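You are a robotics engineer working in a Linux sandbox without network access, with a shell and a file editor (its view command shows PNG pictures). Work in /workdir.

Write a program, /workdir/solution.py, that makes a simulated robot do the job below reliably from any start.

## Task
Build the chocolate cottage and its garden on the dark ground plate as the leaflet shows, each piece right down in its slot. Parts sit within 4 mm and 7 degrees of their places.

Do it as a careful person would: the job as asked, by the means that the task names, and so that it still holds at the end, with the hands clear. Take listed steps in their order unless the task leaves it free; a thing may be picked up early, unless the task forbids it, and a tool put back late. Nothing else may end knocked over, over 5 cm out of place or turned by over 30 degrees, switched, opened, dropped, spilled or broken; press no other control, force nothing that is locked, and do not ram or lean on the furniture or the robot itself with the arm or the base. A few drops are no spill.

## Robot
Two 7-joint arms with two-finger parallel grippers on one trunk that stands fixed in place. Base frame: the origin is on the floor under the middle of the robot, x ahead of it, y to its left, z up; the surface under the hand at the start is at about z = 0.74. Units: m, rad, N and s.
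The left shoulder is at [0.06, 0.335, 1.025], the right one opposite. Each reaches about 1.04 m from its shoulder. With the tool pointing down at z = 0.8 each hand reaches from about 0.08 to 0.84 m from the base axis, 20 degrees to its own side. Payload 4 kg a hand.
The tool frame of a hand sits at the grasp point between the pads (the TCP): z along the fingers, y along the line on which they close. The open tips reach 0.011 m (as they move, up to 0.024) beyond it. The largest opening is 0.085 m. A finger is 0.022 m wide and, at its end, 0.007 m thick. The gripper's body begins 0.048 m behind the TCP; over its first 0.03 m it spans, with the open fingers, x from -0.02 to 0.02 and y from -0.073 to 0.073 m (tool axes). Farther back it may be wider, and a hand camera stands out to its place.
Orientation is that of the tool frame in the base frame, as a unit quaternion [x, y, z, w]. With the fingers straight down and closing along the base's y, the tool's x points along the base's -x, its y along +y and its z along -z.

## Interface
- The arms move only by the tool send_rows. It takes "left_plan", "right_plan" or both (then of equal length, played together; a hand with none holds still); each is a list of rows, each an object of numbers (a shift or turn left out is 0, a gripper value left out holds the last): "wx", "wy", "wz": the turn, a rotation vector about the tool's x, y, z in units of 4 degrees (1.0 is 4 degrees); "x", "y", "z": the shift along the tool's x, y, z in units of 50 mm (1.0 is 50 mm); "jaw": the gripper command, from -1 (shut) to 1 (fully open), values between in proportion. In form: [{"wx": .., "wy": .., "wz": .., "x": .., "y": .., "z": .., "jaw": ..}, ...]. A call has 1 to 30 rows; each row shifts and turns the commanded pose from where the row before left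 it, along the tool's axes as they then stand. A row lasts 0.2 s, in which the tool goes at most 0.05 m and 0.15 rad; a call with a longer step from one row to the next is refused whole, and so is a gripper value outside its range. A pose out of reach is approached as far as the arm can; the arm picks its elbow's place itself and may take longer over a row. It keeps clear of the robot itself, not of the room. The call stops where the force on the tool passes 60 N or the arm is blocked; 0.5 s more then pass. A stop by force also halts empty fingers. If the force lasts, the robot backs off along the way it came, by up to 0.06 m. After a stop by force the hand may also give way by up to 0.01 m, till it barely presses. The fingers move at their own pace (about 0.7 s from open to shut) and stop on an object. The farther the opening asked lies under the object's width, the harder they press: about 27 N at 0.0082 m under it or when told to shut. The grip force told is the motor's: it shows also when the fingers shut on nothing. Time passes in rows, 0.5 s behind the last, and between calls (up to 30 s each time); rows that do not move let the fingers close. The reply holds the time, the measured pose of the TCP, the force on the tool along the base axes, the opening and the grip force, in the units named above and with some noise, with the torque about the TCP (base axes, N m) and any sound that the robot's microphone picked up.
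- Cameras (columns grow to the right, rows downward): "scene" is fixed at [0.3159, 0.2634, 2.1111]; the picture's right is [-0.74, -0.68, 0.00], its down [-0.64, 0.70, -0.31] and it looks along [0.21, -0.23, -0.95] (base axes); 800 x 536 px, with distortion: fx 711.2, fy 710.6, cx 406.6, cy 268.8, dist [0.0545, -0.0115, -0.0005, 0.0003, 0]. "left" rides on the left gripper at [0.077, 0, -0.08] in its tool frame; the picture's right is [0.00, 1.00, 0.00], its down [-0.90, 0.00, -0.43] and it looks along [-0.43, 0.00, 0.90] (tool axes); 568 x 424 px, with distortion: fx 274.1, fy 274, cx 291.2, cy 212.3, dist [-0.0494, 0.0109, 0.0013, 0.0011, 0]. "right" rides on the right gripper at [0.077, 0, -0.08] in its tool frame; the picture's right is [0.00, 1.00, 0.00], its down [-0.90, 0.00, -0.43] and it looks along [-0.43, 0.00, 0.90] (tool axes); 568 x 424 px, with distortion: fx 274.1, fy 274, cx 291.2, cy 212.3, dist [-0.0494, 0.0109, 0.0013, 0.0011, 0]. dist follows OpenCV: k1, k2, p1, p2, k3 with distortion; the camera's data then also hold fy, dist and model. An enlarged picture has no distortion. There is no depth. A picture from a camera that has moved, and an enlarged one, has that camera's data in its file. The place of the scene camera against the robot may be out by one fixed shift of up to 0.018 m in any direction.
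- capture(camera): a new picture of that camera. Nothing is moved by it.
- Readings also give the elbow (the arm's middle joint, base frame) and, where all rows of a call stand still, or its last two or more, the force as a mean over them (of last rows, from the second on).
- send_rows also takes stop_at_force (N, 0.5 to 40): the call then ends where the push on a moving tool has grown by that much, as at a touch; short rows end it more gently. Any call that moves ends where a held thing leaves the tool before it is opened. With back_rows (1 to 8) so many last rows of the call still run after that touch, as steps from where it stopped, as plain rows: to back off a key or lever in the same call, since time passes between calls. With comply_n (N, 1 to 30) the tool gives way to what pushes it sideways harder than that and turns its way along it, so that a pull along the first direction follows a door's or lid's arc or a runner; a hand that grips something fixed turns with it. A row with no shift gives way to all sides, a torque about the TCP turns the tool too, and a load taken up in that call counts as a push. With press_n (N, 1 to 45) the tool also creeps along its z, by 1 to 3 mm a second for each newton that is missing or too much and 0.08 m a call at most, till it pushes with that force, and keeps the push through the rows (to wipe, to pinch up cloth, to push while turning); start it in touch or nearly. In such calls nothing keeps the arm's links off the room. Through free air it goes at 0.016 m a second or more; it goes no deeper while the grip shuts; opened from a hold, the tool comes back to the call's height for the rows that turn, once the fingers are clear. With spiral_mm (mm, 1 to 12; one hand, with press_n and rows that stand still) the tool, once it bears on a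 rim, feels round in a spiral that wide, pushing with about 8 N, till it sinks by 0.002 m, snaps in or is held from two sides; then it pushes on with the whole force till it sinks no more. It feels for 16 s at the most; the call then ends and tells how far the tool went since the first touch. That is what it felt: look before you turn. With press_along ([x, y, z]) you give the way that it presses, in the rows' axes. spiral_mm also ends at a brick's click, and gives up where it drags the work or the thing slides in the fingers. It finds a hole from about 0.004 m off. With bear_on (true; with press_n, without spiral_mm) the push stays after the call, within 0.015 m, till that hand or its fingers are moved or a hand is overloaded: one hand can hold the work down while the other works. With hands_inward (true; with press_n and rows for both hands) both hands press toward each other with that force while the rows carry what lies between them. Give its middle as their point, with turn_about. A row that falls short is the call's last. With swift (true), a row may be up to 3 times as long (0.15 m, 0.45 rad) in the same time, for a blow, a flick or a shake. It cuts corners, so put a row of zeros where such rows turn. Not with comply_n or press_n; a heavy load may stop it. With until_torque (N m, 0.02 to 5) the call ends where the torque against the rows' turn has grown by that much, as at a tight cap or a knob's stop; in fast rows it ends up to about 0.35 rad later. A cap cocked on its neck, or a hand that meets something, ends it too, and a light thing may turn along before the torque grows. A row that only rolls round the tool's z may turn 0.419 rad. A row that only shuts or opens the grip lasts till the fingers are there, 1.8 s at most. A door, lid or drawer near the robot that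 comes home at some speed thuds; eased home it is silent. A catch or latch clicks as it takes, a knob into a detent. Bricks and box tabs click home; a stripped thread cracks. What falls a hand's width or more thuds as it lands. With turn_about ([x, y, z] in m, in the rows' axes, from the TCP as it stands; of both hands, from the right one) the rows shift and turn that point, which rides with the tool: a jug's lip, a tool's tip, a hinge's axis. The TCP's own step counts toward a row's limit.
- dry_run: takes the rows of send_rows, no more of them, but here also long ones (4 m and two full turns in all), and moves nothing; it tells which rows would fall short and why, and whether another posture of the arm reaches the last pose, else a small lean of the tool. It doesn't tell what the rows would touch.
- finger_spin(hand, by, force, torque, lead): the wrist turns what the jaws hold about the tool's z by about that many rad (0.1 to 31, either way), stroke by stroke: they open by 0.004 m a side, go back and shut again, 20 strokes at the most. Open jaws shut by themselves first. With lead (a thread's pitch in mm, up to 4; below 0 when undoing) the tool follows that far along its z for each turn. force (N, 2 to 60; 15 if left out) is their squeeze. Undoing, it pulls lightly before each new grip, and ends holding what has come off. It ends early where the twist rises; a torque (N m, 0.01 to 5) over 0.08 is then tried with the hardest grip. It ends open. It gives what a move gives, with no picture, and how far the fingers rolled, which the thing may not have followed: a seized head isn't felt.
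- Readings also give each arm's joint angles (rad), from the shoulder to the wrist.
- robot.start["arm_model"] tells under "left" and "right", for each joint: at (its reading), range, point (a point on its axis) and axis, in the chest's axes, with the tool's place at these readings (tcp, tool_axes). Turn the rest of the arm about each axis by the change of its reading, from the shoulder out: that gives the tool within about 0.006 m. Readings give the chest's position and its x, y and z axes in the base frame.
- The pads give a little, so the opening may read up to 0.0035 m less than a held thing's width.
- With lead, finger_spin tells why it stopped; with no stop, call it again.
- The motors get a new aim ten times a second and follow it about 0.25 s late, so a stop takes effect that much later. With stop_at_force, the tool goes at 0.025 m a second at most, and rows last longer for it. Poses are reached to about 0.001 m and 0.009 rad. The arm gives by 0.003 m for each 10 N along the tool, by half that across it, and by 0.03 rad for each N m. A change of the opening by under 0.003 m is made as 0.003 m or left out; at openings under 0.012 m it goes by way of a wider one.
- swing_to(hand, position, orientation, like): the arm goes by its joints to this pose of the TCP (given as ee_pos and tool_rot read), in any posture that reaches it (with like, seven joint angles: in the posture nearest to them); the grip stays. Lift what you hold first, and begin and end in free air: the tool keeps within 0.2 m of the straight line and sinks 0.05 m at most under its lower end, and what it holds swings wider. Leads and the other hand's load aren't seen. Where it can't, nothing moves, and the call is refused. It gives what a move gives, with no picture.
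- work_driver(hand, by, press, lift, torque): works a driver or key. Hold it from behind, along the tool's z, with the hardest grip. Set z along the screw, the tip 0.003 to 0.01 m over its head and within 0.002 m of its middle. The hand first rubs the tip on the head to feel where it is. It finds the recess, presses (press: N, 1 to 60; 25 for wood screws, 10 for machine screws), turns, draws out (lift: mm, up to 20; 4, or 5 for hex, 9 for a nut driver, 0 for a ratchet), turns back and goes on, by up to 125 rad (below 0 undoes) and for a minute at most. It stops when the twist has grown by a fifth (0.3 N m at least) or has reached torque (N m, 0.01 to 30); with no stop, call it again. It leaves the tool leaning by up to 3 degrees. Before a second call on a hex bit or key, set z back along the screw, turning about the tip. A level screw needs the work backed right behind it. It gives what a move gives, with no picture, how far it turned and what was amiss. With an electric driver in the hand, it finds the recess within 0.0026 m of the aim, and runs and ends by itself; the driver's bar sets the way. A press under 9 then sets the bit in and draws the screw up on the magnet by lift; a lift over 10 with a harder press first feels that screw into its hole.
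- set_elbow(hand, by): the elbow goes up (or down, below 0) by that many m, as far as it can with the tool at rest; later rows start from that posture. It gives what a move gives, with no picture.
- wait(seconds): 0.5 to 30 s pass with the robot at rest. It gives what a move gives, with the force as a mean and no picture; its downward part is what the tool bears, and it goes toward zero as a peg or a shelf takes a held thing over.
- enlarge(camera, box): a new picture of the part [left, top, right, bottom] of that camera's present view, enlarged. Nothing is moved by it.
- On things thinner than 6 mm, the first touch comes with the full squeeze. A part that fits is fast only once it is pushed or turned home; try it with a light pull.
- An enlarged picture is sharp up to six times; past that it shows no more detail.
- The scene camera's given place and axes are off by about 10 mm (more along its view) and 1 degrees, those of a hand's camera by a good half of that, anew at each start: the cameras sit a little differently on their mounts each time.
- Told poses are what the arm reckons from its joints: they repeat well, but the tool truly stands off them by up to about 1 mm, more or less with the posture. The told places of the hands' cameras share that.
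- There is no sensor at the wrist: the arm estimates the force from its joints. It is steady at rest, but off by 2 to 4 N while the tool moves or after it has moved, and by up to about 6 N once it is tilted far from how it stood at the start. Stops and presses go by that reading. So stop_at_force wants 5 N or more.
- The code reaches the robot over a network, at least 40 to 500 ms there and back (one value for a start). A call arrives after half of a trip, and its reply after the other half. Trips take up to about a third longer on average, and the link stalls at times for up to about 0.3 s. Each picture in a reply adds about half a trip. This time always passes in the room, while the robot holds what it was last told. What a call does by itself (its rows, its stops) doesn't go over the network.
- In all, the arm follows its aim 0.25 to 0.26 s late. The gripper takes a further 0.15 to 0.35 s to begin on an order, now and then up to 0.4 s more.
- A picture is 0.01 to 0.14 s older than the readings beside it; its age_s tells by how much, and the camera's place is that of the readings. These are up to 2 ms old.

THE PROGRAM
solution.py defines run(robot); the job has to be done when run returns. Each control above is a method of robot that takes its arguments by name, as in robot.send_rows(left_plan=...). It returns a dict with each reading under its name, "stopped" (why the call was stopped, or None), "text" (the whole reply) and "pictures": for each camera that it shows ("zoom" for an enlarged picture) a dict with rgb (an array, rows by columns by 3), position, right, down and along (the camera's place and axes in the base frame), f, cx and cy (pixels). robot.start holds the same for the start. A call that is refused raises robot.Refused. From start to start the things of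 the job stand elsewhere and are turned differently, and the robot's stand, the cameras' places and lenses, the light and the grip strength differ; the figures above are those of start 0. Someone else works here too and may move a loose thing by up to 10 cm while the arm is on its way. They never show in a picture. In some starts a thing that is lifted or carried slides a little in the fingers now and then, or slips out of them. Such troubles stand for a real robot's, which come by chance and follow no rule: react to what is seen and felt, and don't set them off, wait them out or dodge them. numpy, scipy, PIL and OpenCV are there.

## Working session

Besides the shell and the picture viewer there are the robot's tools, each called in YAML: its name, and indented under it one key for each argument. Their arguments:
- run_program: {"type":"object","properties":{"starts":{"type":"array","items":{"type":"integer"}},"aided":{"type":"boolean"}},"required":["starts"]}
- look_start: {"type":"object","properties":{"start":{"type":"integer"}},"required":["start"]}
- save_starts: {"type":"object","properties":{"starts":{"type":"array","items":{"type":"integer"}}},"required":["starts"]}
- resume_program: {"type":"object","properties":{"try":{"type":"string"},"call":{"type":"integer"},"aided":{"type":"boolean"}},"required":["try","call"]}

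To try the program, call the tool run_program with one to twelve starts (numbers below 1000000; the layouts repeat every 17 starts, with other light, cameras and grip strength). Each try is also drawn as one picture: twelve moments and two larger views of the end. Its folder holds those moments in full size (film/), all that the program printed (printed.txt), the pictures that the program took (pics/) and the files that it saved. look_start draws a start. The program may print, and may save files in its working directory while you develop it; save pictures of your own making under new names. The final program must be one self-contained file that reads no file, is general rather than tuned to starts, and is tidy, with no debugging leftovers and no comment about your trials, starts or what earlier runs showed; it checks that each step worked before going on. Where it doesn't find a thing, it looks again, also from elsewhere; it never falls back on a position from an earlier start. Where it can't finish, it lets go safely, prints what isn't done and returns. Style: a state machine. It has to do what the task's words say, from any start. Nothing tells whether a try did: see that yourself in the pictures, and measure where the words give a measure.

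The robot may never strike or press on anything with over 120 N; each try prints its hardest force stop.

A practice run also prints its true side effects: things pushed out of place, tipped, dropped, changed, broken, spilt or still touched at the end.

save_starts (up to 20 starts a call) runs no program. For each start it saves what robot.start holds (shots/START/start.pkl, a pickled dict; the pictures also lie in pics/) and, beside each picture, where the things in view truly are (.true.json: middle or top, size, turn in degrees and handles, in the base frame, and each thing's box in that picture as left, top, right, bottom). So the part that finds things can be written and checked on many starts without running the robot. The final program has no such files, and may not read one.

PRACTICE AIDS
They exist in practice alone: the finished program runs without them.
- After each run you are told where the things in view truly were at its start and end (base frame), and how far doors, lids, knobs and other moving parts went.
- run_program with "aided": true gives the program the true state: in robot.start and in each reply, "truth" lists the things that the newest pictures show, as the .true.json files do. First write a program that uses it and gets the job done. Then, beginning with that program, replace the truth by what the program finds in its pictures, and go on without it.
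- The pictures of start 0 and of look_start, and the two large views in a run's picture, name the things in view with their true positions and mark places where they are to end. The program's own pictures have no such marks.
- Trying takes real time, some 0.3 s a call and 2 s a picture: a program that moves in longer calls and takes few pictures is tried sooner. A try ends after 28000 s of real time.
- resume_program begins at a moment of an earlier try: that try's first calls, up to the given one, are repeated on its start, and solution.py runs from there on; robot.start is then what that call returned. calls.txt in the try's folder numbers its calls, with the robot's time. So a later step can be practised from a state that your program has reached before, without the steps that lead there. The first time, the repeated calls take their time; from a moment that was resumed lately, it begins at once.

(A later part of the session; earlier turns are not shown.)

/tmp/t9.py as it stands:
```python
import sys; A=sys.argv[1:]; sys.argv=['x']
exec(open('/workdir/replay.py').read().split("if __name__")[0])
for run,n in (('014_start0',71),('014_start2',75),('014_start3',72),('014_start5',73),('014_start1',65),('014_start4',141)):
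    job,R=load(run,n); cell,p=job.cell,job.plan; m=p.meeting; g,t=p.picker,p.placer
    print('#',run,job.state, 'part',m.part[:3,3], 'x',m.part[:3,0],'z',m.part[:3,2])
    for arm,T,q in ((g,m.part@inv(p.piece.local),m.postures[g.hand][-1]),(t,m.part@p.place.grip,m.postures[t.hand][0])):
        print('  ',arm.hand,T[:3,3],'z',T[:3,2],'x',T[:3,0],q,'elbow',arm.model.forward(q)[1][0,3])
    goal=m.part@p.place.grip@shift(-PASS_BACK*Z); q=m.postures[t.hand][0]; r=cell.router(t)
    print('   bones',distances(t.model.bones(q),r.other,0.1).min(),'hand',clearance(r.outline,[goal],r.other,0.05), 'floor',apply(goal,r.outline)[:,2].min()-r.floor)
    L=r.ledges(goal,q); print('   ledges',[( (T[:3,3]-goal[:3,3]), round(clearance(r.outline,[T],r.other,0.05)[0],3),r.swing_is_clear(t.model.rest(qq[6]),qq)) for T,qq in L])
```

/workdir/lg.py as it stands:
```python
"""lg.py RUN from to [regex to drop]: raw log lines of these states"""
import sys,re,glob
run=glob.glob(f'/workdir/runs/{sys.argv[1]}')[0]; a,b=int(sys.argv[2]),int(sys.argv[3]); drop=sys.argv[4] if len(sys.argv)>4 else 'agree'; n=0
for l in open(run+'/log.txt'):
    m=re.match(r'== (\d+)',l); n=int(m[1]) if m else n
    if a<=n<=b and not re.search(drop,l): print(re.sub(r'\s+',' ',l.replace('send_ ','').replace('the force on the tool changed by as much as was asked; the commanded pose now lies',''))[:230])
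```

```bash
cd /workdir && python3 sm.py '014_start[0235]' 60 2>&1 | cut -c1-260 | head -50; python3 /tmp/t9.py 2>&1 | cut -c1-250
```

```text
# 014_start0
 73/1.4 A 17/0.5 I 1/0.8 SEAT[-0.18 -0.18 0.02 -0.03 0.09 -0.03]
65 left roof t606: 7.6 r w57 45 0 70 -> l w57 42 0 72 1.2 | !!68 SETBACK the hands find no way to meet 69RECOVER
70 left roof t639: 6.4 r - -> l w57 42 0 72 0.1 | !!71 SETBACK the hands find no way to meet 72RECOVER
73 left roof t640: 6.4 r - -> l w57 42 0 72 0.1 | !!74 SETBACK the hands find no way to meet 75RECOVER
76 left roof t642: 6.4 r - -> l w57 42 0 72 0.1 | !!77 SETBACK the hands find no way to meet 78RECOVER
# 014_start2
 SEAT[-0.11 0.07 0.02 -0.02 -0.03 -0.22]
61 right roof t525: 1.2 r w57 15 0 70 -> r w57 42 35 72 1.1 | 73/1.8 A 17/1.0 I 0/1.4 SEAT[-0.23 -0.51 0.06 -0.01 -0.03 0.06]
69 left roof t583: 7.4 r w57 60 0 70 -> l w57 40 0 72 2.3 | !!72 SETBACK the hands find no way to meet 73RECOVER
74 left roof t624: 5.4 r - -> l w57 40 0 72 0.5 | !!75 SETBACK the hands find no way to meet 76RECOVER
77 left roof t626: 5.4 r - -> l w57 40 0 72 0.5 | !!78 SETBACK the hands find no way to meet 79RECOVER
80 left roof t628: 5.4 r - -> l w57 40 0 72 0.5 | !!81 SETBACK the hands find no way to meet 82RECOVER
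# 014_start3
 73/1.4 A 16/0.2 I 1/0.3 SEAT[-0.23 -0.05 0.11 -0.04 0.06 0.06]
66 left roof t588: 8.9 r w57 15 0 125 -> l w57 67 35 72 0.7 | !!69 SETBACK the hands find no way to meet 70RECOVER
71 left roof t622: 8.3 r - -> l w57 67 35 72 0.1 | !!72 SETBACK the hands find no way to meet 73RECOVER
74 left roof t623: 8.3 r - -> l w57 67 35 72 0.1 | !!75 SETBACK the hands find no way to meet 76RECOVER
77 left roof t624: 8.3 r - -> l w57 67 35 72 0.1 | !!78 SETBACK the hands find no way to meet 79RECOVER
# 014_start5
 74/2.5 A 17/0.4 I 1/0.5 SEAT[-0.15 -0.08 0.18 -0.13 -0.39 0.14]
67 left roof t562: 9.0 r w57 15 0 111 -> l w57 67 35 73 1.4 | !!70 REFUSED swing_to was refused: it found no way there; nothing moved !!70 REFUSED swing_to was refused: it found no way there; nothing moved !!70 REFUSED swing_to was refused: it found no way the
72 left roof t605: 7.4 r - -> l w57 67 35 73 0.1 | !!73 REFUSED swing_to was refused: it found no way there; nothing moved !!73 REFUSED swing_to was refused: it found no way there; nothing moved !!73 REFUSED swing_to was refused: it found no way there; nothing
75 left roof t611: 7.4 r - -> l w57 67 35 73 0.1 | !!76 REFUSED swing_to was refused: it found no way there; nothing moved !!76 REFUSED swing_to was refused: it found no way there; nothing moved !!76 REFUSED swing_to was refused: it found no way there; nothing
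78 left roof t617: 7.4 r - -> l w57 67 35 73 0.1 | !!79 REFUSED swing_to was refused: it found no way there; nothing moved !!79 REFUSED swing_to was refused: it found no way there; nothing moved !!79 REFUSED swing_to was refused: it found no way there; nothing
# 014_start0 State.HAND_OVER part [ 0.57 -0.01  0.93] x [ 0.87 -0.    0.5 ] z [-0.48  0.26  0.84]
   right [ 0.56 -0.02  0.95] z [ 0.43  0.5  -0.75] x [-0.25  0.87  0.43] [-0.41  0.97 -1.45  1.91  1.56  0.71  0.03] elbow [ 0.37 -0.48  1.27]
   left [0.56 0.02 0.95] z [ 0.43 -0.5  -0.75] x [ 0.25  0.87 -0.43] [-0.56  0.92 -1.63  1.96 -1.74 -0.78  0.13] elbow [0.33 0.52 1.29]
   bones 0.1 hand [0.03] floor 0.08374022954740634
   ledges [(array([0., 0., 0.]), np.float64(0.029), np.False_), (array([-0.04,  0.03,  0.  ]), np.float64(0.05), np.False_), (array([-0.04,  0.03,  0.05]), np.float64(0.05), np.False_), (array([-0.11,  0.07,  0.02]), np.float64(0.05), np.False_), (ar
# 014_start2 State.HAND_OVER part [0.58 0.01 0.92] x [0.87 0.   0.5 ] z [-0.43  0.5   0.75]
   right [ 0.56 -0.02  0.96] z [ 0.43  0.5  -0.75] x [-0.25  0.87  0.43] [-0.42  0.96 -1.47  1.91  1.54  0.72  0.03] elbow [ 0.37 -0.48  1.27]
   left [0.56 0.02 0.94] z [ 0.43 -0.5  -0.75] x [ 0.25  0.87 -0.43] [-0.56  0.92 -1.61  1.96 -1.73 -0.77  0.13] elbow [0.34 0.52 1.28]
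   bones 0.1 hand [0.03] floor 0.07785374143329693
   ledges [(array([0., 0., 0.]), np.float64(0.03), np.False_), (array([-0.04,  0.03,  0.  ]), np.float64(0.05), np.False_), (array([-0.04,  0.03,  0.05]), np.float64(0.05), np.False_), (array([-0.11,  0.07,  0.02]), np.float64(0.05), np.False_), (arr
# 014_start3 State.HAND_OVER part [0.57 0.01 0.93] x [0.87 0.   0.5 ] z [-0.46 -0.38  0.8 ]
   right [ 0.57 -0.02  0.94] z [ 0.4   0.61 -0.69] x [-0.3   0.79  0.53] [-0.47  1.04 -1.42  1.92  1.61  0.54  0.08] elbow [ 0.38 -0.5   1.24]
   left [0.55 0.02 0.96] z [ 0.4  -0.61 -0.69] x [ 0.3   0.79 -0.53] [-0.66  0.99 -1.66  1.99 -1.77 -0.66  0.24] elbow [0.33 0.55 1.26]
   bones 0.1 hand [0.03] floor 0.08996749969469331
   ledges [(array([0., 0., 0.]), np.float64(0.032), np.False_), (array([-0.04,  0.03,  0.  ]), np.float64(0.047), np.False_), (array([-0.04,  0.03,  0.05]), np.float64(0.05), np.False_), (array([-0.11,  0.07,  0.02]), np.float64(0.05), np.False_), (a
# 014_start5 State.HAND_OVER part [0.57 0.03 0.93] x [ 0.87 -0.    0.5 ] z [-0.46 -0.38  0.8 ]
   right [ 0.57 -0.03  0.94] z [ 0.4   0.61 -0.69] x [ 0.3  -0.79 -0.53] [-0.5   1.05 -1.41  1.94 -1.54 -0.53  0.1 ] elbow [ 0.37 -0.51  1.24]
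   left [0.55 0.03 0.96] z [ 0.4  -0.61 -0.69] x [-0.3  -0.79  0.53] [-0.7   1.   -1.7   1.99  1.35  0.69  0.27] elbow [0.32 0.57 1.26]
   bones 0.1 hand [0.05] floor 0.09423274160247275
   ledges [(array([0., 0., 0.]), np.float64(0.05), np.True_), (array([-0.04,  0.02,  0.  ]), np.float64(0.05), np.True_), (array([-0.04,  0.02,  0.05]), np.float64(0.05), np.True_), (array([-0.11,  0.06,  0.02]), np.float64(0.05), np.True_), (array([
# 014_start1 State.HAND_OVER part [0.58 0.01 0.92] x [0.87 0.   0.5 ] z [-0.48  0.26  0.84]
   right [ 0.56 -0.04  0.96] z [ 0.43  0.5  -0.75] x [-0.25  0.87  0.43] [-0.47  0.98 -1.49  1.93  1.54  0.72  0.07] elbow [ 0.36 -0.5   1.26]
   left [0.56 0.04 0.94] z [ 0.43 -0.5  -0.75] x [-0.25 -0.87  0.43] [-0.62  0.94 -1.65  1.97  1.39  0.78  0.18] elbow [0.33 0.54 1.28]
   bones 0.1 hand [0.05] floor 0.07932933116254393
   ledges [(array([0., 0., 0.]), np.float64(0.05), np.True_), (array([-0.04,  0.02,  0.  ]), np.float64(0.05), np.True_), (array([-0.04,  0.02,  0.05]), np.float64(0.05), np.True_), (array([-0.11,  0.06,  0.02]), np.float64(0.05), np.True_), (array([
# 014_start4 State.HAND_OVER part [0.57 0.02 0.93] x [0.87 0.   0.5 ] z [-0.46 -0.38  0.8 ]
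   right [ 0.57 -0.03  0.94] z [ 0.4   0.61 -0.69] x [-0.3   0.79  0.53] [-0.49  1.05 -1.43  1.93  1.6   0.54  0.1 ] elbow [ 0.37 -0.51  1.24]
   left [0.55 0.03 0.96] z [ 0.4  -0.61 -0.69] x [-0.3  -0.79  0.53] [-0.68  1.   -1.69  1.99  1.36  0.68  0.26] elbow [0.32 0.56 1.26]
   bones 0.1 hand [0.05] floor 0.09158482253843103
   ledges [(array([0., 0., 0.]), np.float64(0.05), np.True_), (array([-0.04,  0.02,  0.  ]), np.float64(0.05), np.True_), (array([-0.04,  0.02,  0.05]), np.float64(0.05), np.True_), (array([-0.11,  0.06,  0.02]), np.float64(0.05), np.True_), (array([
```

```bash
cd /workdir && python3 sm.py '014_start[14]' 60 2>&1 | cut -c1-300 | tail -22; grep -n "jaw" runs/014_start1/log.txt | tail -22 | cut -c1-170; grep -n "jaw" runs/014_start4/log.txt | tail -14 | cut -c1-170
```

```text
# 014_start1
 SEAT[-0.33 -0.45 0.14 0.09 0. -0.09]
62 left roof t572: 7.9 r w57 45 0 70 -> l w57 42 35 72 1.3 | 75/1.6 A 16/1.0 I 0/1.0 SEAT[ 0.22 -0.39 -0.01 0.04 -0.04 -0.05]
71 chimney top t660: 1.3 l w17 45 0 70 -> l w17 45 0 40 4.7 | 40/2.1 A 14/0.2 I 1/0.5 1/0.4 A 9/0.8 13/0.2 I 1/0.4 1/0.4 SEAT[-0.05 -0.17 0.39 -0.02 -0.05 0. ]
81 wafer roll t738: 2.5 r w11 15 0 70 -> r w11 15 0 40 2.2 | !!83 SETBACK the jaws closed to 9.2 mm on the wafer roll 84RECOVER
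85 wafer roll t763: 2.5 r w11 15 0 70 -> r w11 15 0 40 1.8 | !!87 SETBACK the jaws closed to 7.1 mm on the wafer roll 88RECOVER
89 wafer roll t783: 2.5 r w11 15 0 70 -> r w11 15 0 40 1.8 | !!90 SETBACK the wafer roll is not where it was 91RECOVER
92 wafer roll t787: 93SURVEY
94 wafer roll t834: 2.5 r w11 15 0 70 -> r w11 15 0 40 1.7 | !!95 SETBACK the wafer roll is not where it was 96RECOVER
# 014_start4
 I 1/1.0 1/1.0 A 5/1.5 12/1.4 12/0.8 I* 10/1.0 A 11/0.2 I 1/0.6 1/0.4 !!64 SETBACK the chimney does not go in 65RECOVER
66 chimney t647: 1.1 l - -> l w20 30 0 116 0.0 | 117/2.8 A 11/0.2 I* 11/0.9 A 11/1.3 12/0.2 I* 11/0.3 A I* 11/0.4 A 11/0.6 I* 11/0.7 A 11/1.1 12/0.9 I* 11/0.7 A 11/0.4 I* 11/0.6 A 11/0.4 I* 11/0.8 A 11/1.2 11/0.1 I* 11/0.6 A 11/0.8 11/0.3 I* 11/0.2 A 11/1.3 11/0.7 I 2/1.6 A 7/3.4 12/4.4 11/0.5 I* 10
91 chimney t754: 1.1 l - -> l w20 32 0 116 0.1 | 117/2.0 A 12/1.0 12/0.5 I* 10/0.8 A 11/0.3 I* 10/0.1 A I* 10/0.1 A 11/0.8 11/0.3 I* 10/0.6 A 11/0.2 I* 10/0.2 A 12/0.8 11/0.8 I* 10/0.9 A 11/0.9 12/0.8 I* 10/0.7 A 12/0.7 I* 10/0.8 A 11/0.6 I* 10/0.5 A 10/1.9 12/1.2 11/0.6 I* 8/1.0 A 12/1.6 12/0.7 I* 
116 chimney t859: 1.1 l - -> l w20 32 0 116 0.1 | 117/5.6 A 12/0.5 I 1/0.5 1/0.6 SEAT[ 0.33 0.06 0.1 -0.02 0.02 0.02]
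122 door t888: 1.7 l w26 15 0 70 -> l w26 15 0 131 2.8 | 131/2.1 A 12/0.3 I -0/0.7 SEAT[-0.04 -0.06 0.03 0.08 -0.01 0.01]
130 right roof t936: 1.4 r w57 15 0 111 -> r w57 42 35 72 0.9 | 73/3.0 A 17/0.4 I 1/0.3 SEAT[-0.21 -0.17 0.12 -0.03 -0. 0.09]
138 left roof t992: 8.1 r w57 15 0 70 -> l w57 67 35 72 1.3 | 74/2.3 A 16/0.4 I 1/1.3 SEAT[-0.04 0.73 0.29 0.04 -0.18 0.19]
147 chimney top t1085: 1.5 l w17 45 0 70 -> l w17 45 0 40 1.3 | 41/1.0 A 14/0.5 I 1/0.7 SEAT[-0.42 -0.07 0.39 -0. -0.09 -0. ]
155 wafer roll t1136: 2.8 r w11 15 0 70 -> r w11 15 0 40 2.4 | !!157 SETBACK the jaws closed to 8.2 mm on the wafer roll 158RECOVER
159 wafer roll t1164: 2.8 r w11 15 0 70 -> r w11 15 0 40 1.9 | !!161 SETBACK the jaws closed to 9.2 mm on the wafer roll 162RECOVER
163 wafer roll t1187: 2.8 r w11 15 0 70 -> r w11 15 0 40 2.1 | !!165 SETBACK the jaws closed to 9.2 mm on the wafer roll 166RECOVER
167 wafer roll t1204: 2.8 r w11 15 0 70 -> r w11 15 0 40 2.0 | !!169 SETBACK the jaws closed to 9.2 mm on the wafer roll 170RECOVER
522:   278 send_ r n1 jaw [ 781.6 -373.1  865.4] F [-0. -1.  1.] open 69.4 0.2 t 586  
526:   282 send_ r n1 jaw [ 813.1 -376.6  763.6] F [ 1. -1. -0.] open 57.1 31.9 t 594  
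543:   292 send_ l n1 jaw [533.3  79.6 996.6] F [1. 1. 0.] open 70.0 0.0 t 619  
548:   297 send_ l n1 jaw [563.6  42.8 944.1] F [-0.  2. -1.] open 55.1 25.2 t 627  
549:   298 send_ r n1 jaw [556.2 -44.3 956.6] F [-1. -0.  1.] open 69.4 0.0 t 628  
554:   302 send_ r n1 jaw [ 526.2  -79.2 1008.7] F [1. 2. 1.] open 85.3 0.1 t 640  
574:   312 send_ l n1 jaw [685.1  -3.8 840.8] F [ 0. -0. -1.] open 64.9 0.0 t 655  
578:   315 send_ l n1 jaw [668.   12.1 915.3] F [-0. -0. -1.] open 85.3 0.1 t 660  
603:   323 send_ l n1 jaw [743.1 320.1 872.4] F [ 0. -0. -1.] open 29.6 0.1 t 676  
607:   327 send_ l n1 jaw [775.4 318.4 770.2] F [-0.  0.  0.] open 16.3 11.1 t 683  
662:   360 send_ l n1 jaw [767.  -77.2 878. ] F [ 1. -0.  0.] open 24.1 0.1 t 733  
666:   363 send_ l n1 jaw [766.3 -77.  917.5] F [ 1. -0. -0.] open 85.3 0.0 t 738  
689:   369 send_ r n1 jaw [ 734.2 -482.2  882.1] F [-1. -1.  1.] open 22.8 0.1 t 752  
693:   373 send_ r n1 jaw [ 745.4 -481.9  768.2] F [ 1. -1.  2.] open 9.2 4.1 t 759  
694:   374 send_ r n1 jaw [ 745.4 -482.   768.2] F [ 1. -1.  2.] open 22.8 0.0 t 761  
695:  SETBACK the jaws closed to 9.2 mm on the wafer roll
702:   377 send_ r n1 jaw [ 745.6 -482.4  838.2] F [ 1. -0.  2.] open 85.3 0.0 t 767  
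708:   380 send_ r n1 jaw [ 733.8 -481.9  882.1] F [ 0.  0. -1.] open 22.8 0.0 t 770  
713:   385 send_ r n1 jaw [ 746.1 -481.5  769. ] F [ 0. -0.  2.] open 7.1 9.2 t 779  
714:   386 send_ r n1 jaw [ 746.1 -481.4  767.7] F [-0. -0. -0.] open 22.8 0.0 t 780  
715:  SETBACK the jaws closed to 7.1 mm on the wafer roll
722:   389 send_ r n1 jaw [ 746.1 -481.6  838.2] F [ 0. -0.  0.] open 85.3 0.2 t 786  
1755:   704 send_ r n1 jaw [ 708.3 -503.6  881.9] F [-0.  0.  1.] open 23.1 0.0 t 1175  
1760:   709 send_ r n1 jaw [ 719.1 -501.   769. ] F [ 0.  0. -1.] open 9.2 1.7 t 1184  
1761:   710 send_ r n1 jaw [ 719.1 -501.   769. ] F [ 0.  0. -1.] open 22.8 0.0 t 1185  
1762:  SETBACK the jaws closed to 9.2 mm on the wafer roll
1769:   713 send_ r n1 jaw [ 718.7 -501.9  838.3] F [ 0.  1. -0.] open 85.3 0.1 t 1191  
1775:   716 send_ r n1 jaw [ 708.  -504.1  881.9] F [ 0.  1. -0.] open 22.8 0.0 t 1194  
1778:   719 send_ r n1 jaw [ 719.  -501.   769.1] F [ 1. -0.  1.] open 9.2 2.3 t 1201  
1779:   720 send_ r n1 jaw [ 719.  -501.   769.1] F [ 1. -0.  1.] open 22.8 0.0 t 1202  
1780:  SETBACK the jaws closed to 9.2 mm on the wafer roll
1787:   723 send_ r n1 jaw [ 718.7 -500.4  837.7] F [1. 0. 0.] open 85.3 0.1 t 1208  
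1795:   728 send_ r n1 jaw [ 708.  -505.4  882.7] F [-0.  1. -0.] open 23.1 0.0 t 1214  
1799:   732 send_ r n1 jaw [ 718.8 -500.6  768.2] F [ 0.  0. -1.] open 9.2 2.0 t 1222  
1800:   733 send_ r n1 jaw [ 718.9 -500.6  768.4] F [ 0.  0. -1.] open 23.1 0.0 t 1223  
1801:  SETBACK the jaws closed to 9.2 mm on the wafer roll
```

```bash
cd /workdir && ls runs/008_start0 | head; cat runs/008_start0/printed.txt | cut -c1-200 | head -90; ls *.py
```

```text
calls.txt
film
film.png
hatheld.pkl
hatheld.png
pics
printed.txt
solution.py
topheld.pkl
topheld.png
left swing [0.   0.01] asked [-0.1   1.   -1.09  0.96  1.07  1.3  -0.74] got [-0.09  0.97 -1.01  0.97  1.    1.25 -0.72]
hat at pos [798.9 167.7 767.8] F [-1.3  0.1  0.6] M [ 0.   -0.06  0.11] open 0.0505 0.0 None t 16.1
hat 38 0.0385 0.0 [-1.2  0.1  0.6]
hat 37 0.0372 0.1 [-1.1  0.   0.6]
hat 36 0.0367 0.4 [-1.3  0.   0.6]
hat 35 0.036 3.1 [-1.3  0.1  0.6]
hat 34 0.0355 3.9 [-1.3 -0.1  0.8]
hat 0.0355 4.5
left swing [0.   0.01] asked [-0.41  0.96 -1.18  1.15  1.07  1.24 -0.64] got [-0.4   0.93 -1.11  1.16  1.01  1.19 -0.61]
top at pos [782.2 293.5 769.7] F [-0.4  0.   1.3] M [0.19 0.12 0.18] open 0.0352 0.0 None t 45.7
top 20 0.0205 0.0 [-0.3  0.9  0.5]
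top 19 0.0192 0.1 [-0.3  1.   0.6]
top 18 0.0185 0.1 [-0.4  0.9  0.6]
top 17 0.0173 0.0 [-0.2  1.   0.6]
top 16.3 0.0168 1.4 [-0.4  1.   0.7]
top 0.0168 1.3
right swing [0.   0.01] asked [-0.76  0.88 -1.15  1.3   1.06  1.21 -0.9 ] got [-0.74  0.84 -1.06  1.3   1.    1.16 -0.87]
wafer at pos [ 724.1 -505.8  767.1] F [-0.1 -0.3  0. ] M [-0.05 -0.01  0.28] open 0.0295 0.0 None t 83.5
wafer 12 0.0115 0.0 [-0.1 -0.1  0. ]
wafer 11 0.0107 0.0 [-0.2 -0.2  0. ]
wafer 10 0.01 1.5 [-0.2 -0.4 -0.2]
wafer 9 0.0092 2.7 [-0.2 -0.2  0. ]
wafer 0.0095 2.9
left swing [0. 0.] asked [-0.8   0.62 -1.47  1.63  0.63  1.46  2.42] got [-0.81  0.62 -1.47  1.63  0.62  1.46  2.42]
right swing [0.   0.01] asked [-0.1   1.09 -1.28  0.9   0.85  1.47  0.73] got [-0.09  1.07 -1.23  0.9   0.8   1.45  0.74]
open ( 0.6 -0.1|0.34) ( 0.7 -0.1|0.45) ( 0.7  0.1|0.37) ( 0.8 -0.2|0.37) ( 0.8  0.0|0.37) ( 0.8  0.0|0.37) None
open (-0.1  0.2|0.34) ( 0.0  0.7|0.34) ( 0.0  0.6|0.34) ( 0.1  0.5|0.34) ( 0.2  0.8|0.34) ( 0.4  0.4|0.34) None
fb ( 0.4  0.4|0.28) ( 0.0  0.6|0.37) ( 0.0 -0.8|0.37) ( 0.1 -0.6|0.37) (-0.8  0.4|0.37) ( 0.2  0.6|0.37) None
fb ( 0.8 -0.8|0.35) (-0.1 -0.1|0.35) ( 0.0  0.2|0.35) ( 0.0  0.2|0.35) ( 0.2  0.2|0.35) (-0.2 -0.5|0.30) None
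fb.5 ( 0.8 -0.6|0.22) ( 0.5 -0.3|0.34) ( 0.7  0.0|0.34) (-0.4 -0.2|0.34) (-0.1  0.2|0.34) ( 0.2  0.2|0.34) None
fb.5 ( 1.4 -0.2|0.51) ( 0.3 -0.4|0.41) ( 0.4 -0.1|0.41) (-0.1  0.4|0.41) ( 0.2  0.2|0.41) (-0.2 -0.4|0.41) None
slow ( 0.4 -0.4|0.37) (-0.2  0.7|0.37) ( 0.0  0.8|0.36) ( 0.1  0.5|0.37) ( 0.2  0.7|0.37) ( 0.2  0.9|0.37) None
slow ( 0.1 -0.2|0.15) ( 0.5  0.1|0.15) ( 0.5 -0.7|0.15) ( 0.5 -0.7|0.15) ( 0.5 -0.5|0.15) ( 0.5 -1.0|0.15) None
right swing [0. 0.] asked [-0.01  0.92 -0.95  1.2   1.27  1.01 -1.09] got [ 0.01  0.89 -0.88  1.21  1.21  0.97 -1.08]
open ( 0.9 -0.4|0.18) ( 0.7 -0.1|0.25) ( 0.8  0.3|0.18) ( 1.8 -0.8|0.18) ( 0.8  0.2|0.18) ( 0.9 -0.7|0.18) None
open ( 0.0  0.9|0.14) ( 0.4  0.6|0.12) ( 0.1  0.7|0.12) ( 0.5  0.6|0.16) ( 0.4  0.5|0.12) ( 0.4  0.5|0.14) None
fb (-0.1  0.3|0.23) ( 0.3  0.0|0.23) ( 0.1  0.6|0.23) (-0.1 -0.3|0.26) (-0.2  0.5|0.26) ( 0.8 -0.7|0.26) None
fb ( 0.6  0.8|0.27) ( 0.0 -1.2|0.27) (-0.1  0.7|0.27) (-0.4  0.0|0.27) (-0.1  0.4|0.27) ( 0.3  0.1|0.27) None
fb.5 ( 0.5  1.0|0.36) ( 0.3 -0.7|0.36) (-0.6  0.4|0.36) ( 0.0  0.3|0.36) ( 0.9 -0.2|0.36) (-0.2  0.7|0.36) None
fb.5 ( 0.2  0.6|0.25) ( 0.4  0.7|0.25) ( 0.0  0.0|0.25) (-0.1  0.1|0.18) ( 0.2  0.3|0.18) (-0.4 -0.7|0.18) None
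slow ( 0.0  0.0|0.43) (-0.2  0.1|0.38) ( 0.0 -0.1|0.43) ( 0.0  0.1|0.43) (-0.7 -0.4|0.43) (-0.5 -0.5|0.43) None
slow ( 0.2  0.8|0.47) ( 0.1 -0.9|0.47) ( 0.3 -0.5|0.47) ( 0.2 -0.3|0.37) (-0.2 -0.3|0.47) ( 0.0 -0.3|0.47) None
build.py
crop.py
dev_cal.py
dev_core.py
dev_find.py
dev_ident.py
dev_log.py
dev_m1.py
dev_m2.py
dev_m3.py
dev_m4.py
dev_pad.py
dev_plan.py
dev_plan2.py
dev_rect.py
ed.py
exp1.py
exp2.py
exp3.py
exp_head.py
lg.py
lib0.py
mont.py
rect.py
replay.py
sm.py
solution.py
truth.py
vw.py
```

```bash
cd /workdir && cat runs/014_start1/printed.txt | tail -12; ls runs/014_start1 | grep -v "^s[0-9]"; ls runs/014_start1/pics | tail -22 | tr '\n' ' '; python3 lg.py 014_start1 81 96 'xxxx' | head -70; grep -i -A12 wafer shots/0/pics/*scene*.true.json | head -40
```

```text
The right wall is in its place.
The left wall is in its place.
The chimney is in its place.
The door is in its place.
The right roof is in its place.
The left roof is in its place.
The chimney top is in its place.
Setback in PICK: the jaws closed to 9.2 mm on the wafer roll
Setback in PICK: the jaws closed to 7.1 mm on the wafer roll
Setback in LOCATE: the wafer roll is not where it was
Setback in LOCATE: the wafer roll is not where it was
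END t 844.5 calls 413 pics 135 cpu 110
calls.txt
film
film.png
log.txt
pics
printed.txt
replies.pkl
solution.py
435_zoom.json 435_zoom.png 440_right.json 440_right.png 441_zoom.json 441_zoom.png 445_left.json 445_left.png 446_zoom.json 446_zoom.png 448_left.json 448_left.png 450_right.json 450_right.png 451_zoom.json 451_zoom.png 453_left.json 453_left.png 454_zoom.json 454_zoom.png 459_zoom.json 459_zoom.png == 81 CHOOSE [wafer roll] call 365 t 738 cpu 100 
 PLAN 2.5 right w11 tilt 15 back 0 rise 70 -> right w11 tilt 15 back 0 rise 40 cpu 2.2 
== 82 LOCATE [wafer roll] call 365 t 738 cpu 103 
 366 swing r n0 [ 733.9 -482.4 893.6] F [0. 0. 2.] open 85.3 0.1 t 749 dq 0.01 
 367 r n1 [ 734.3 -482.7 882. ] F [-0. -1. 1.] open 85.3 0.0 t 750 
 agree wafer roll 0.99 n86 pic123 
 AT wafer roll [ 785.6 -481.9 746. ] yaw 90.4 tilt 90.0 
 TRUE wafer roll [ 785. -482. 745.] -90.0 90 
== 83 PICK [wafer roll] call 368 t 750 cpu 103 
 369 r n1 jaw [ 734.2 -482.2 882.1] F [-1. -1. 1.] open 22.8 0.1 t 752 
 370 r n2 [ 746.1 -482.1 838.8] F [0. 1. 1.] open 22.8 0.1 t 753 
 371 r n18 [ 744.5 -482.5 768.4] F [1. 0. 3.] open 22.8 0.0 t 757 
 372 r n1 [ 745.5 -481.9 768.4] F [ 1. -1. 2.] open 22.8 0.1 t 758 
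 373 r n1 jaw [ 745.4 -481.9 768.2] F [ 1. -1. 2.] open 9.2 4.1 t 759 
 374 r n1 jaw [ 745.4 -482. 768.2] F [ 1. -1. 2.] open 22.8 0.0 t 761 
 SETBACK the jaws closed to 9.2 mm on the wafer roll 
== 84 RECOVER [wafer roll] call 374 t 761 cpu 103 
 375 r n4 [ 745.9 -482.3 789. ] F [ 2. -1. -1.] open 22.8 0.1 t 762 
 376 r n2 [ 745.4 -482.1 838. ] F [-0. 0. 1.] open 22.8 0.1 t 763 
== 85 CHOOSE [wafer roll] call 376 t 763 cpu 103 
 PLAN 2.5 right w11 tilt 15 back 0 rise 70 -> right w11 tilt 15 back 0 rise 40 cpu 1.8 
== 86 LOCATE [wafer roll] call 376 t 763 cpu 105 
 377 r n1 jaw [ 745.6 -482.4 838.2] F [ 1. -0. 2.] open 85.3 0.0 t 767 
 378 r n2 [ 733.7 -482. 882.6] F [ 0. -0. -0.] open 85.3 0.1 t 768 
 agree wafer roll 0.99 n88 pic124 
 AT wafer roll [ 785.9 -482.1 746. ] yaw 90.2 tilt 90.0 
 TRUE wafer roll [ 785. -482. 745.] -90.0 90 
== 87 PICK [wafer roll] call 379 t 768 cpu 105 
 380 r n1 jaw [ 733.8 -481.9 882.1] F [ 0. 0. -1.] open 22.8 0.0 t 770 
 381 r n2 [ 746.4 -481.4 838.4] F [ 1. -1. 1.] open 22.8 0.0 t 771 
 382 r n18 [ 746.2 -483.5 768.7] F [ 2. -1. 2.] open 22.8 0.0 t 776 
 383 r n1 [ 746.3 -483.6 769.2] F [ 2. -1. 2.] open 22.8 0.1 t 776 
 384 r n1 [ 745.9 -481.5 768. ] F [ 1. -0. 1.] open 22.8 0.0 t 777 
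 385 r n1 jaw [ 746.1 -481.5 769. ] F [ 0. -0. 2.] open 7.1 9.2 t 779 
 386 r n1 jaw [ 746.1 -481.4 767.7] F [-0. -0. -0.] open 22.8 0.0 t 780 
 SETBACK the jaws closed to 7.1 mm on the wafer roll 
== 88 RECOVER [wafer roll] call 386 t 780 cpu 105 
 387 r n4 [ 746. -481.4 788.4] F [ 0. -1. -1.] open 22.8 0.2 t 782 
 388 r n2 [ 746. -481.5 838.2] F [ 0. -1. -0.] open 22.8 0.0 t 783 
== 89 CHOOSE [wafer roll] call 388 t 783 cpu 105 
 PLAN 2.5 right w11 tilt 15 back 0 rise 70 -> right w11 tilt 15 back 0 rise 40 cpu 1.8 
== 90 LOCATE [wafer roll] call 388 t 783 cpu 106 
 389 r n1 jaw [ 746.1 -481.6 838.2] F [ 0. -0. 0.] open 85.3 0.2 t 786 
 390 r n2 [ 734.3 -482.5 882.5] F [ 0. -0. -0.] open 85.3 0.1 t 787 
 agree wafer roll 0.57 n88 pic125 
 SETBACK the wafer roll is not where it was 
== 91 RECOVER [wafer roll] call 391 t 787 cpu 107 
== 92 CHOOSE [wafer roll] call 391 t 787 cpu 107 
== 93 SURVEY [wafer roll] call 391 t 787 cpu 107 
 392 r n1 [ 734.3 -482.1 893.6] F [ 0. -1. 1.] open 85.3 0.0 t 789 
 393 r n1 [ 734.5 -482.3 893.5] F [ 0. -1. 1.] open 85.3 0.2 t 790 
 394 swing r n0 [ 686.8 -486.3 974.7] F [ 2. -0. 0.] open 85.3 0.1 t 797 dq 0.01 
 agree wafer roll 0.55 n118 pic127 
 397 swing r n0 [ 399.8 -400.1 1020.3] F [ 1. -0. 0.] open 85.3 0.1 t 802 dq 0.07 
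 398 swing l n0 [ 617.7 -237.7 983.9] F [ 0. 0. -1.] open 85.3 0.1 t 812 dq 0.01 
 399 l n3 [ 653.5 -272.9 934.7] F [ 1. 1. -2.] open 85.3 0.0 t 814 
 agree wafer roll 0.76 n84 pic129 
 402 swing l n0 [622.6 330.5 994.4] F [-1. 1. 0.] open 85.3 0.2 t 819 dq 0.04 
 404 swing r n0 [ 611.7 -357.3 976.8] F [-0. -0. 0.] open 85.3 0.0 t 831 dq 0.03 
 agree wafer roll 0.57 n112 pic132 
 407 swing l n0 [716.3 263.6 966.1] F [-1. 1. -0.] open 85.3 0.0 t 834 dq 0.02 
 agree wafer roll 0.86 n85 pic134 
 agree wafer roll 0.84 n85 pic134 
 agree wafer roll 0.85 n85 pic134 
 ground plate [705.3 -32. 749. ] yaw -64.3 tilt 0.0 
 house rack [622. 276.2 746.5] yaw -93.3 tilt 0.0 
 garden rack [ 623.1 -369.5 746.5] yaw -97.4 tilt 0.0 
 wafer roll [ 786.8 -481.2 746. ] yaw 89.7 tilt 90.0 
 toadstool hat [782.9 230.8 750.1] yaw -0.5 tilt 0.0 
 level 0.7404530588921757 [-1.14 -1.53 7.93 0.18 0.01 -0.31] [-3.06 1.62 -2.86 0.08 0.01 0.22] 
{"time_s": 0.0, "things": [{"name": "chocolate ground plate", "centre": [0.722, -0.071, 0.748], "size": [0.264, 0.204, 0.017], "yaw": -95.0, "tilt": 0, "foot_top_z": [0.74, 0.757], "box": [272, 177, 434, 307]}, {"name": "chocolate gable", "centre": [0.709, 0.341, 0.792], "size": [0.107, 0.008, 0.096], "yaw": -82.0, "tilt": 0, "foot_top_z": [0.744, 0.84], "box": [177, 372, 220, 422]}, {"name": "chocolate gable", "centre": [0.66, 0.334, 0.792], "size": [0.107, 0.008, 0.096], "yaw": -82.0, "tilt": 0, "foot_top_z": [0.744, 0.84], "box": [198, 387, 240, 439]}, {"name": "chocolate side wall", "centre": [0.61, 0.327, 0.775], "size": [0.082, 0.008, 0.063], "yaw": -82.0, "tilt": 0, "foot_top_z": [0.744, 0.807], "box": [224, 408, 262, 452]}, {"name": "chocolate side wall", "centre": [0.561, 0.32, 0.775], "size": [0.082, 0.008, 0.063], "yaw": -82.0, "tilt": 0, "foot_top_z":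 [0.744, 0.807], "box": [246, 424, 283, 468]}, {"name": "pink chocolate door", "centre": [0.578, 0.201, 0.77], "size": [0.026, 0.006, 0.052], "yaw": -82.0, "tilt": 0, "foot_top_z": [0.744, 0.796]}, {"name": "chocolate chimney", "centre": [0.711, 0.22, 0.799], "size": [0.02, 0.02, 0.111], "yaw": -82.0, "tilt": 0, "foot_top_z": [0.744, 0.855], "box": [235, 335, 259, 361]}, {"name": "toadstool stalk", "centre": [0.642, 0.21, 0.76], "size": [0.014, 0.014, 0.033], "yaw": -82.0, "tilt": 0, "foot_top_z": [0.744, 0.777], "box": [275, 368, 285, 379]}, {"name": "lower tree half", "centre": [0.662, -0.295, 0.787], "size": [0.054, 0.006, 0.087], "yaw": -98.0, "tilt": 0, "foot_top_z": [0.744, 0.831], "box": [438, 174, 459, 200]}, {"name": "upper tree half", "centre": [0.65, -0.384, 0.794], "size": [0.054, 0.006, 0.101], "yaw": -98.0, "tilt": 0, "foot_top_z": [0.744, 0.845], "box": [470, 148, 491, 176]}, {"name": "chocolate fence", "centre": [0.613, -0.288, 0.762], "size": [0.046, 0.006, 0.037], "yaw": -98.0, "tilt": 0, "foot_top_z": [0.744, 0.781], "box": [454, 199, 473, 218]}, {"name": "chocolate fence", "centre": [0.6, -0.377, 0.762], "size": [0.046, 0.006, 0.037], "yaw": -98.0, "tilt": 0, "foot_top_z": [0.744, 0.781], "box": [487, 174, 506, 193]}, {"name": "chocolate fence", "centre": [0.563, -0.281, 0.762], "size": [0.046, 0.006, 0.037], "yaw": -98.0, "tilt": 0, "foot_top_z": [0.744, 0.781], "box": [470, 216, 489, 236]}, {"name": "chocolate roof", "centre": [0.789, -0.274, 0.749], "size": [0.058, 0.116, 0.018], "yaw": -93.0, "tilt": 0, "foot_top_z": [0.74, 0.758], "box": [369, 136, 426, 189]}, {"name": "chocolate roof", "centre": [0.832, -0.379, 0.749], "size": [0.058, 0.116, 0.018], "yaw": -111.0, "tilt": 0, "foot_top_z": [0.74, 0.758], "box": [392, 92, 440, 146]}, {"name": "wafer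 roll", "centre": [0.726, -0.507, 0.745], "size": [0.011, 0.011, 0.11], "yaw": -119.0, "tilt": 90, "foot_top_z": [0.739, 0.752], "box": [479, 91, 502, 136]}]}
```

```bash
cd /workdir && ls runs/014_start1/pics/*.png | awk -F/ '{print $NF}' | sort -n | tail -14 | tr '\n' ' '; python3 - <<'E'
import cv2,glob,os,numpy as np
fs=sorted(glob.glob('/workdir/runs/014_start1/pics/*.png'),key=lambda f:int(os.path.basename(f).split('_')[0]))
fs=[f for f in fs if not os.path.basename(f).startswith('000')]
ims=[cv2.imread(fs[i]) for i in (123,124,126,133)]
cv2.imwrite('/workdir/v/m.png',np.vstack([np.hstack([cv2.resize(i,(568,424)) for i in ims[:2]]),np.hstack([cv2.resize(i,(568,424)) for i in ims[2:]])]))
E
```

```text
408_zoom.png 411_zoom.png 423_zoom.png 435_zoom.png 440_right.png 441_zoom.png 445_left.png 446_zoom.png 448_left.png 450_right.png 451_zoom.png 453_left.png 454_zoom.png 459_zoom.png 
```

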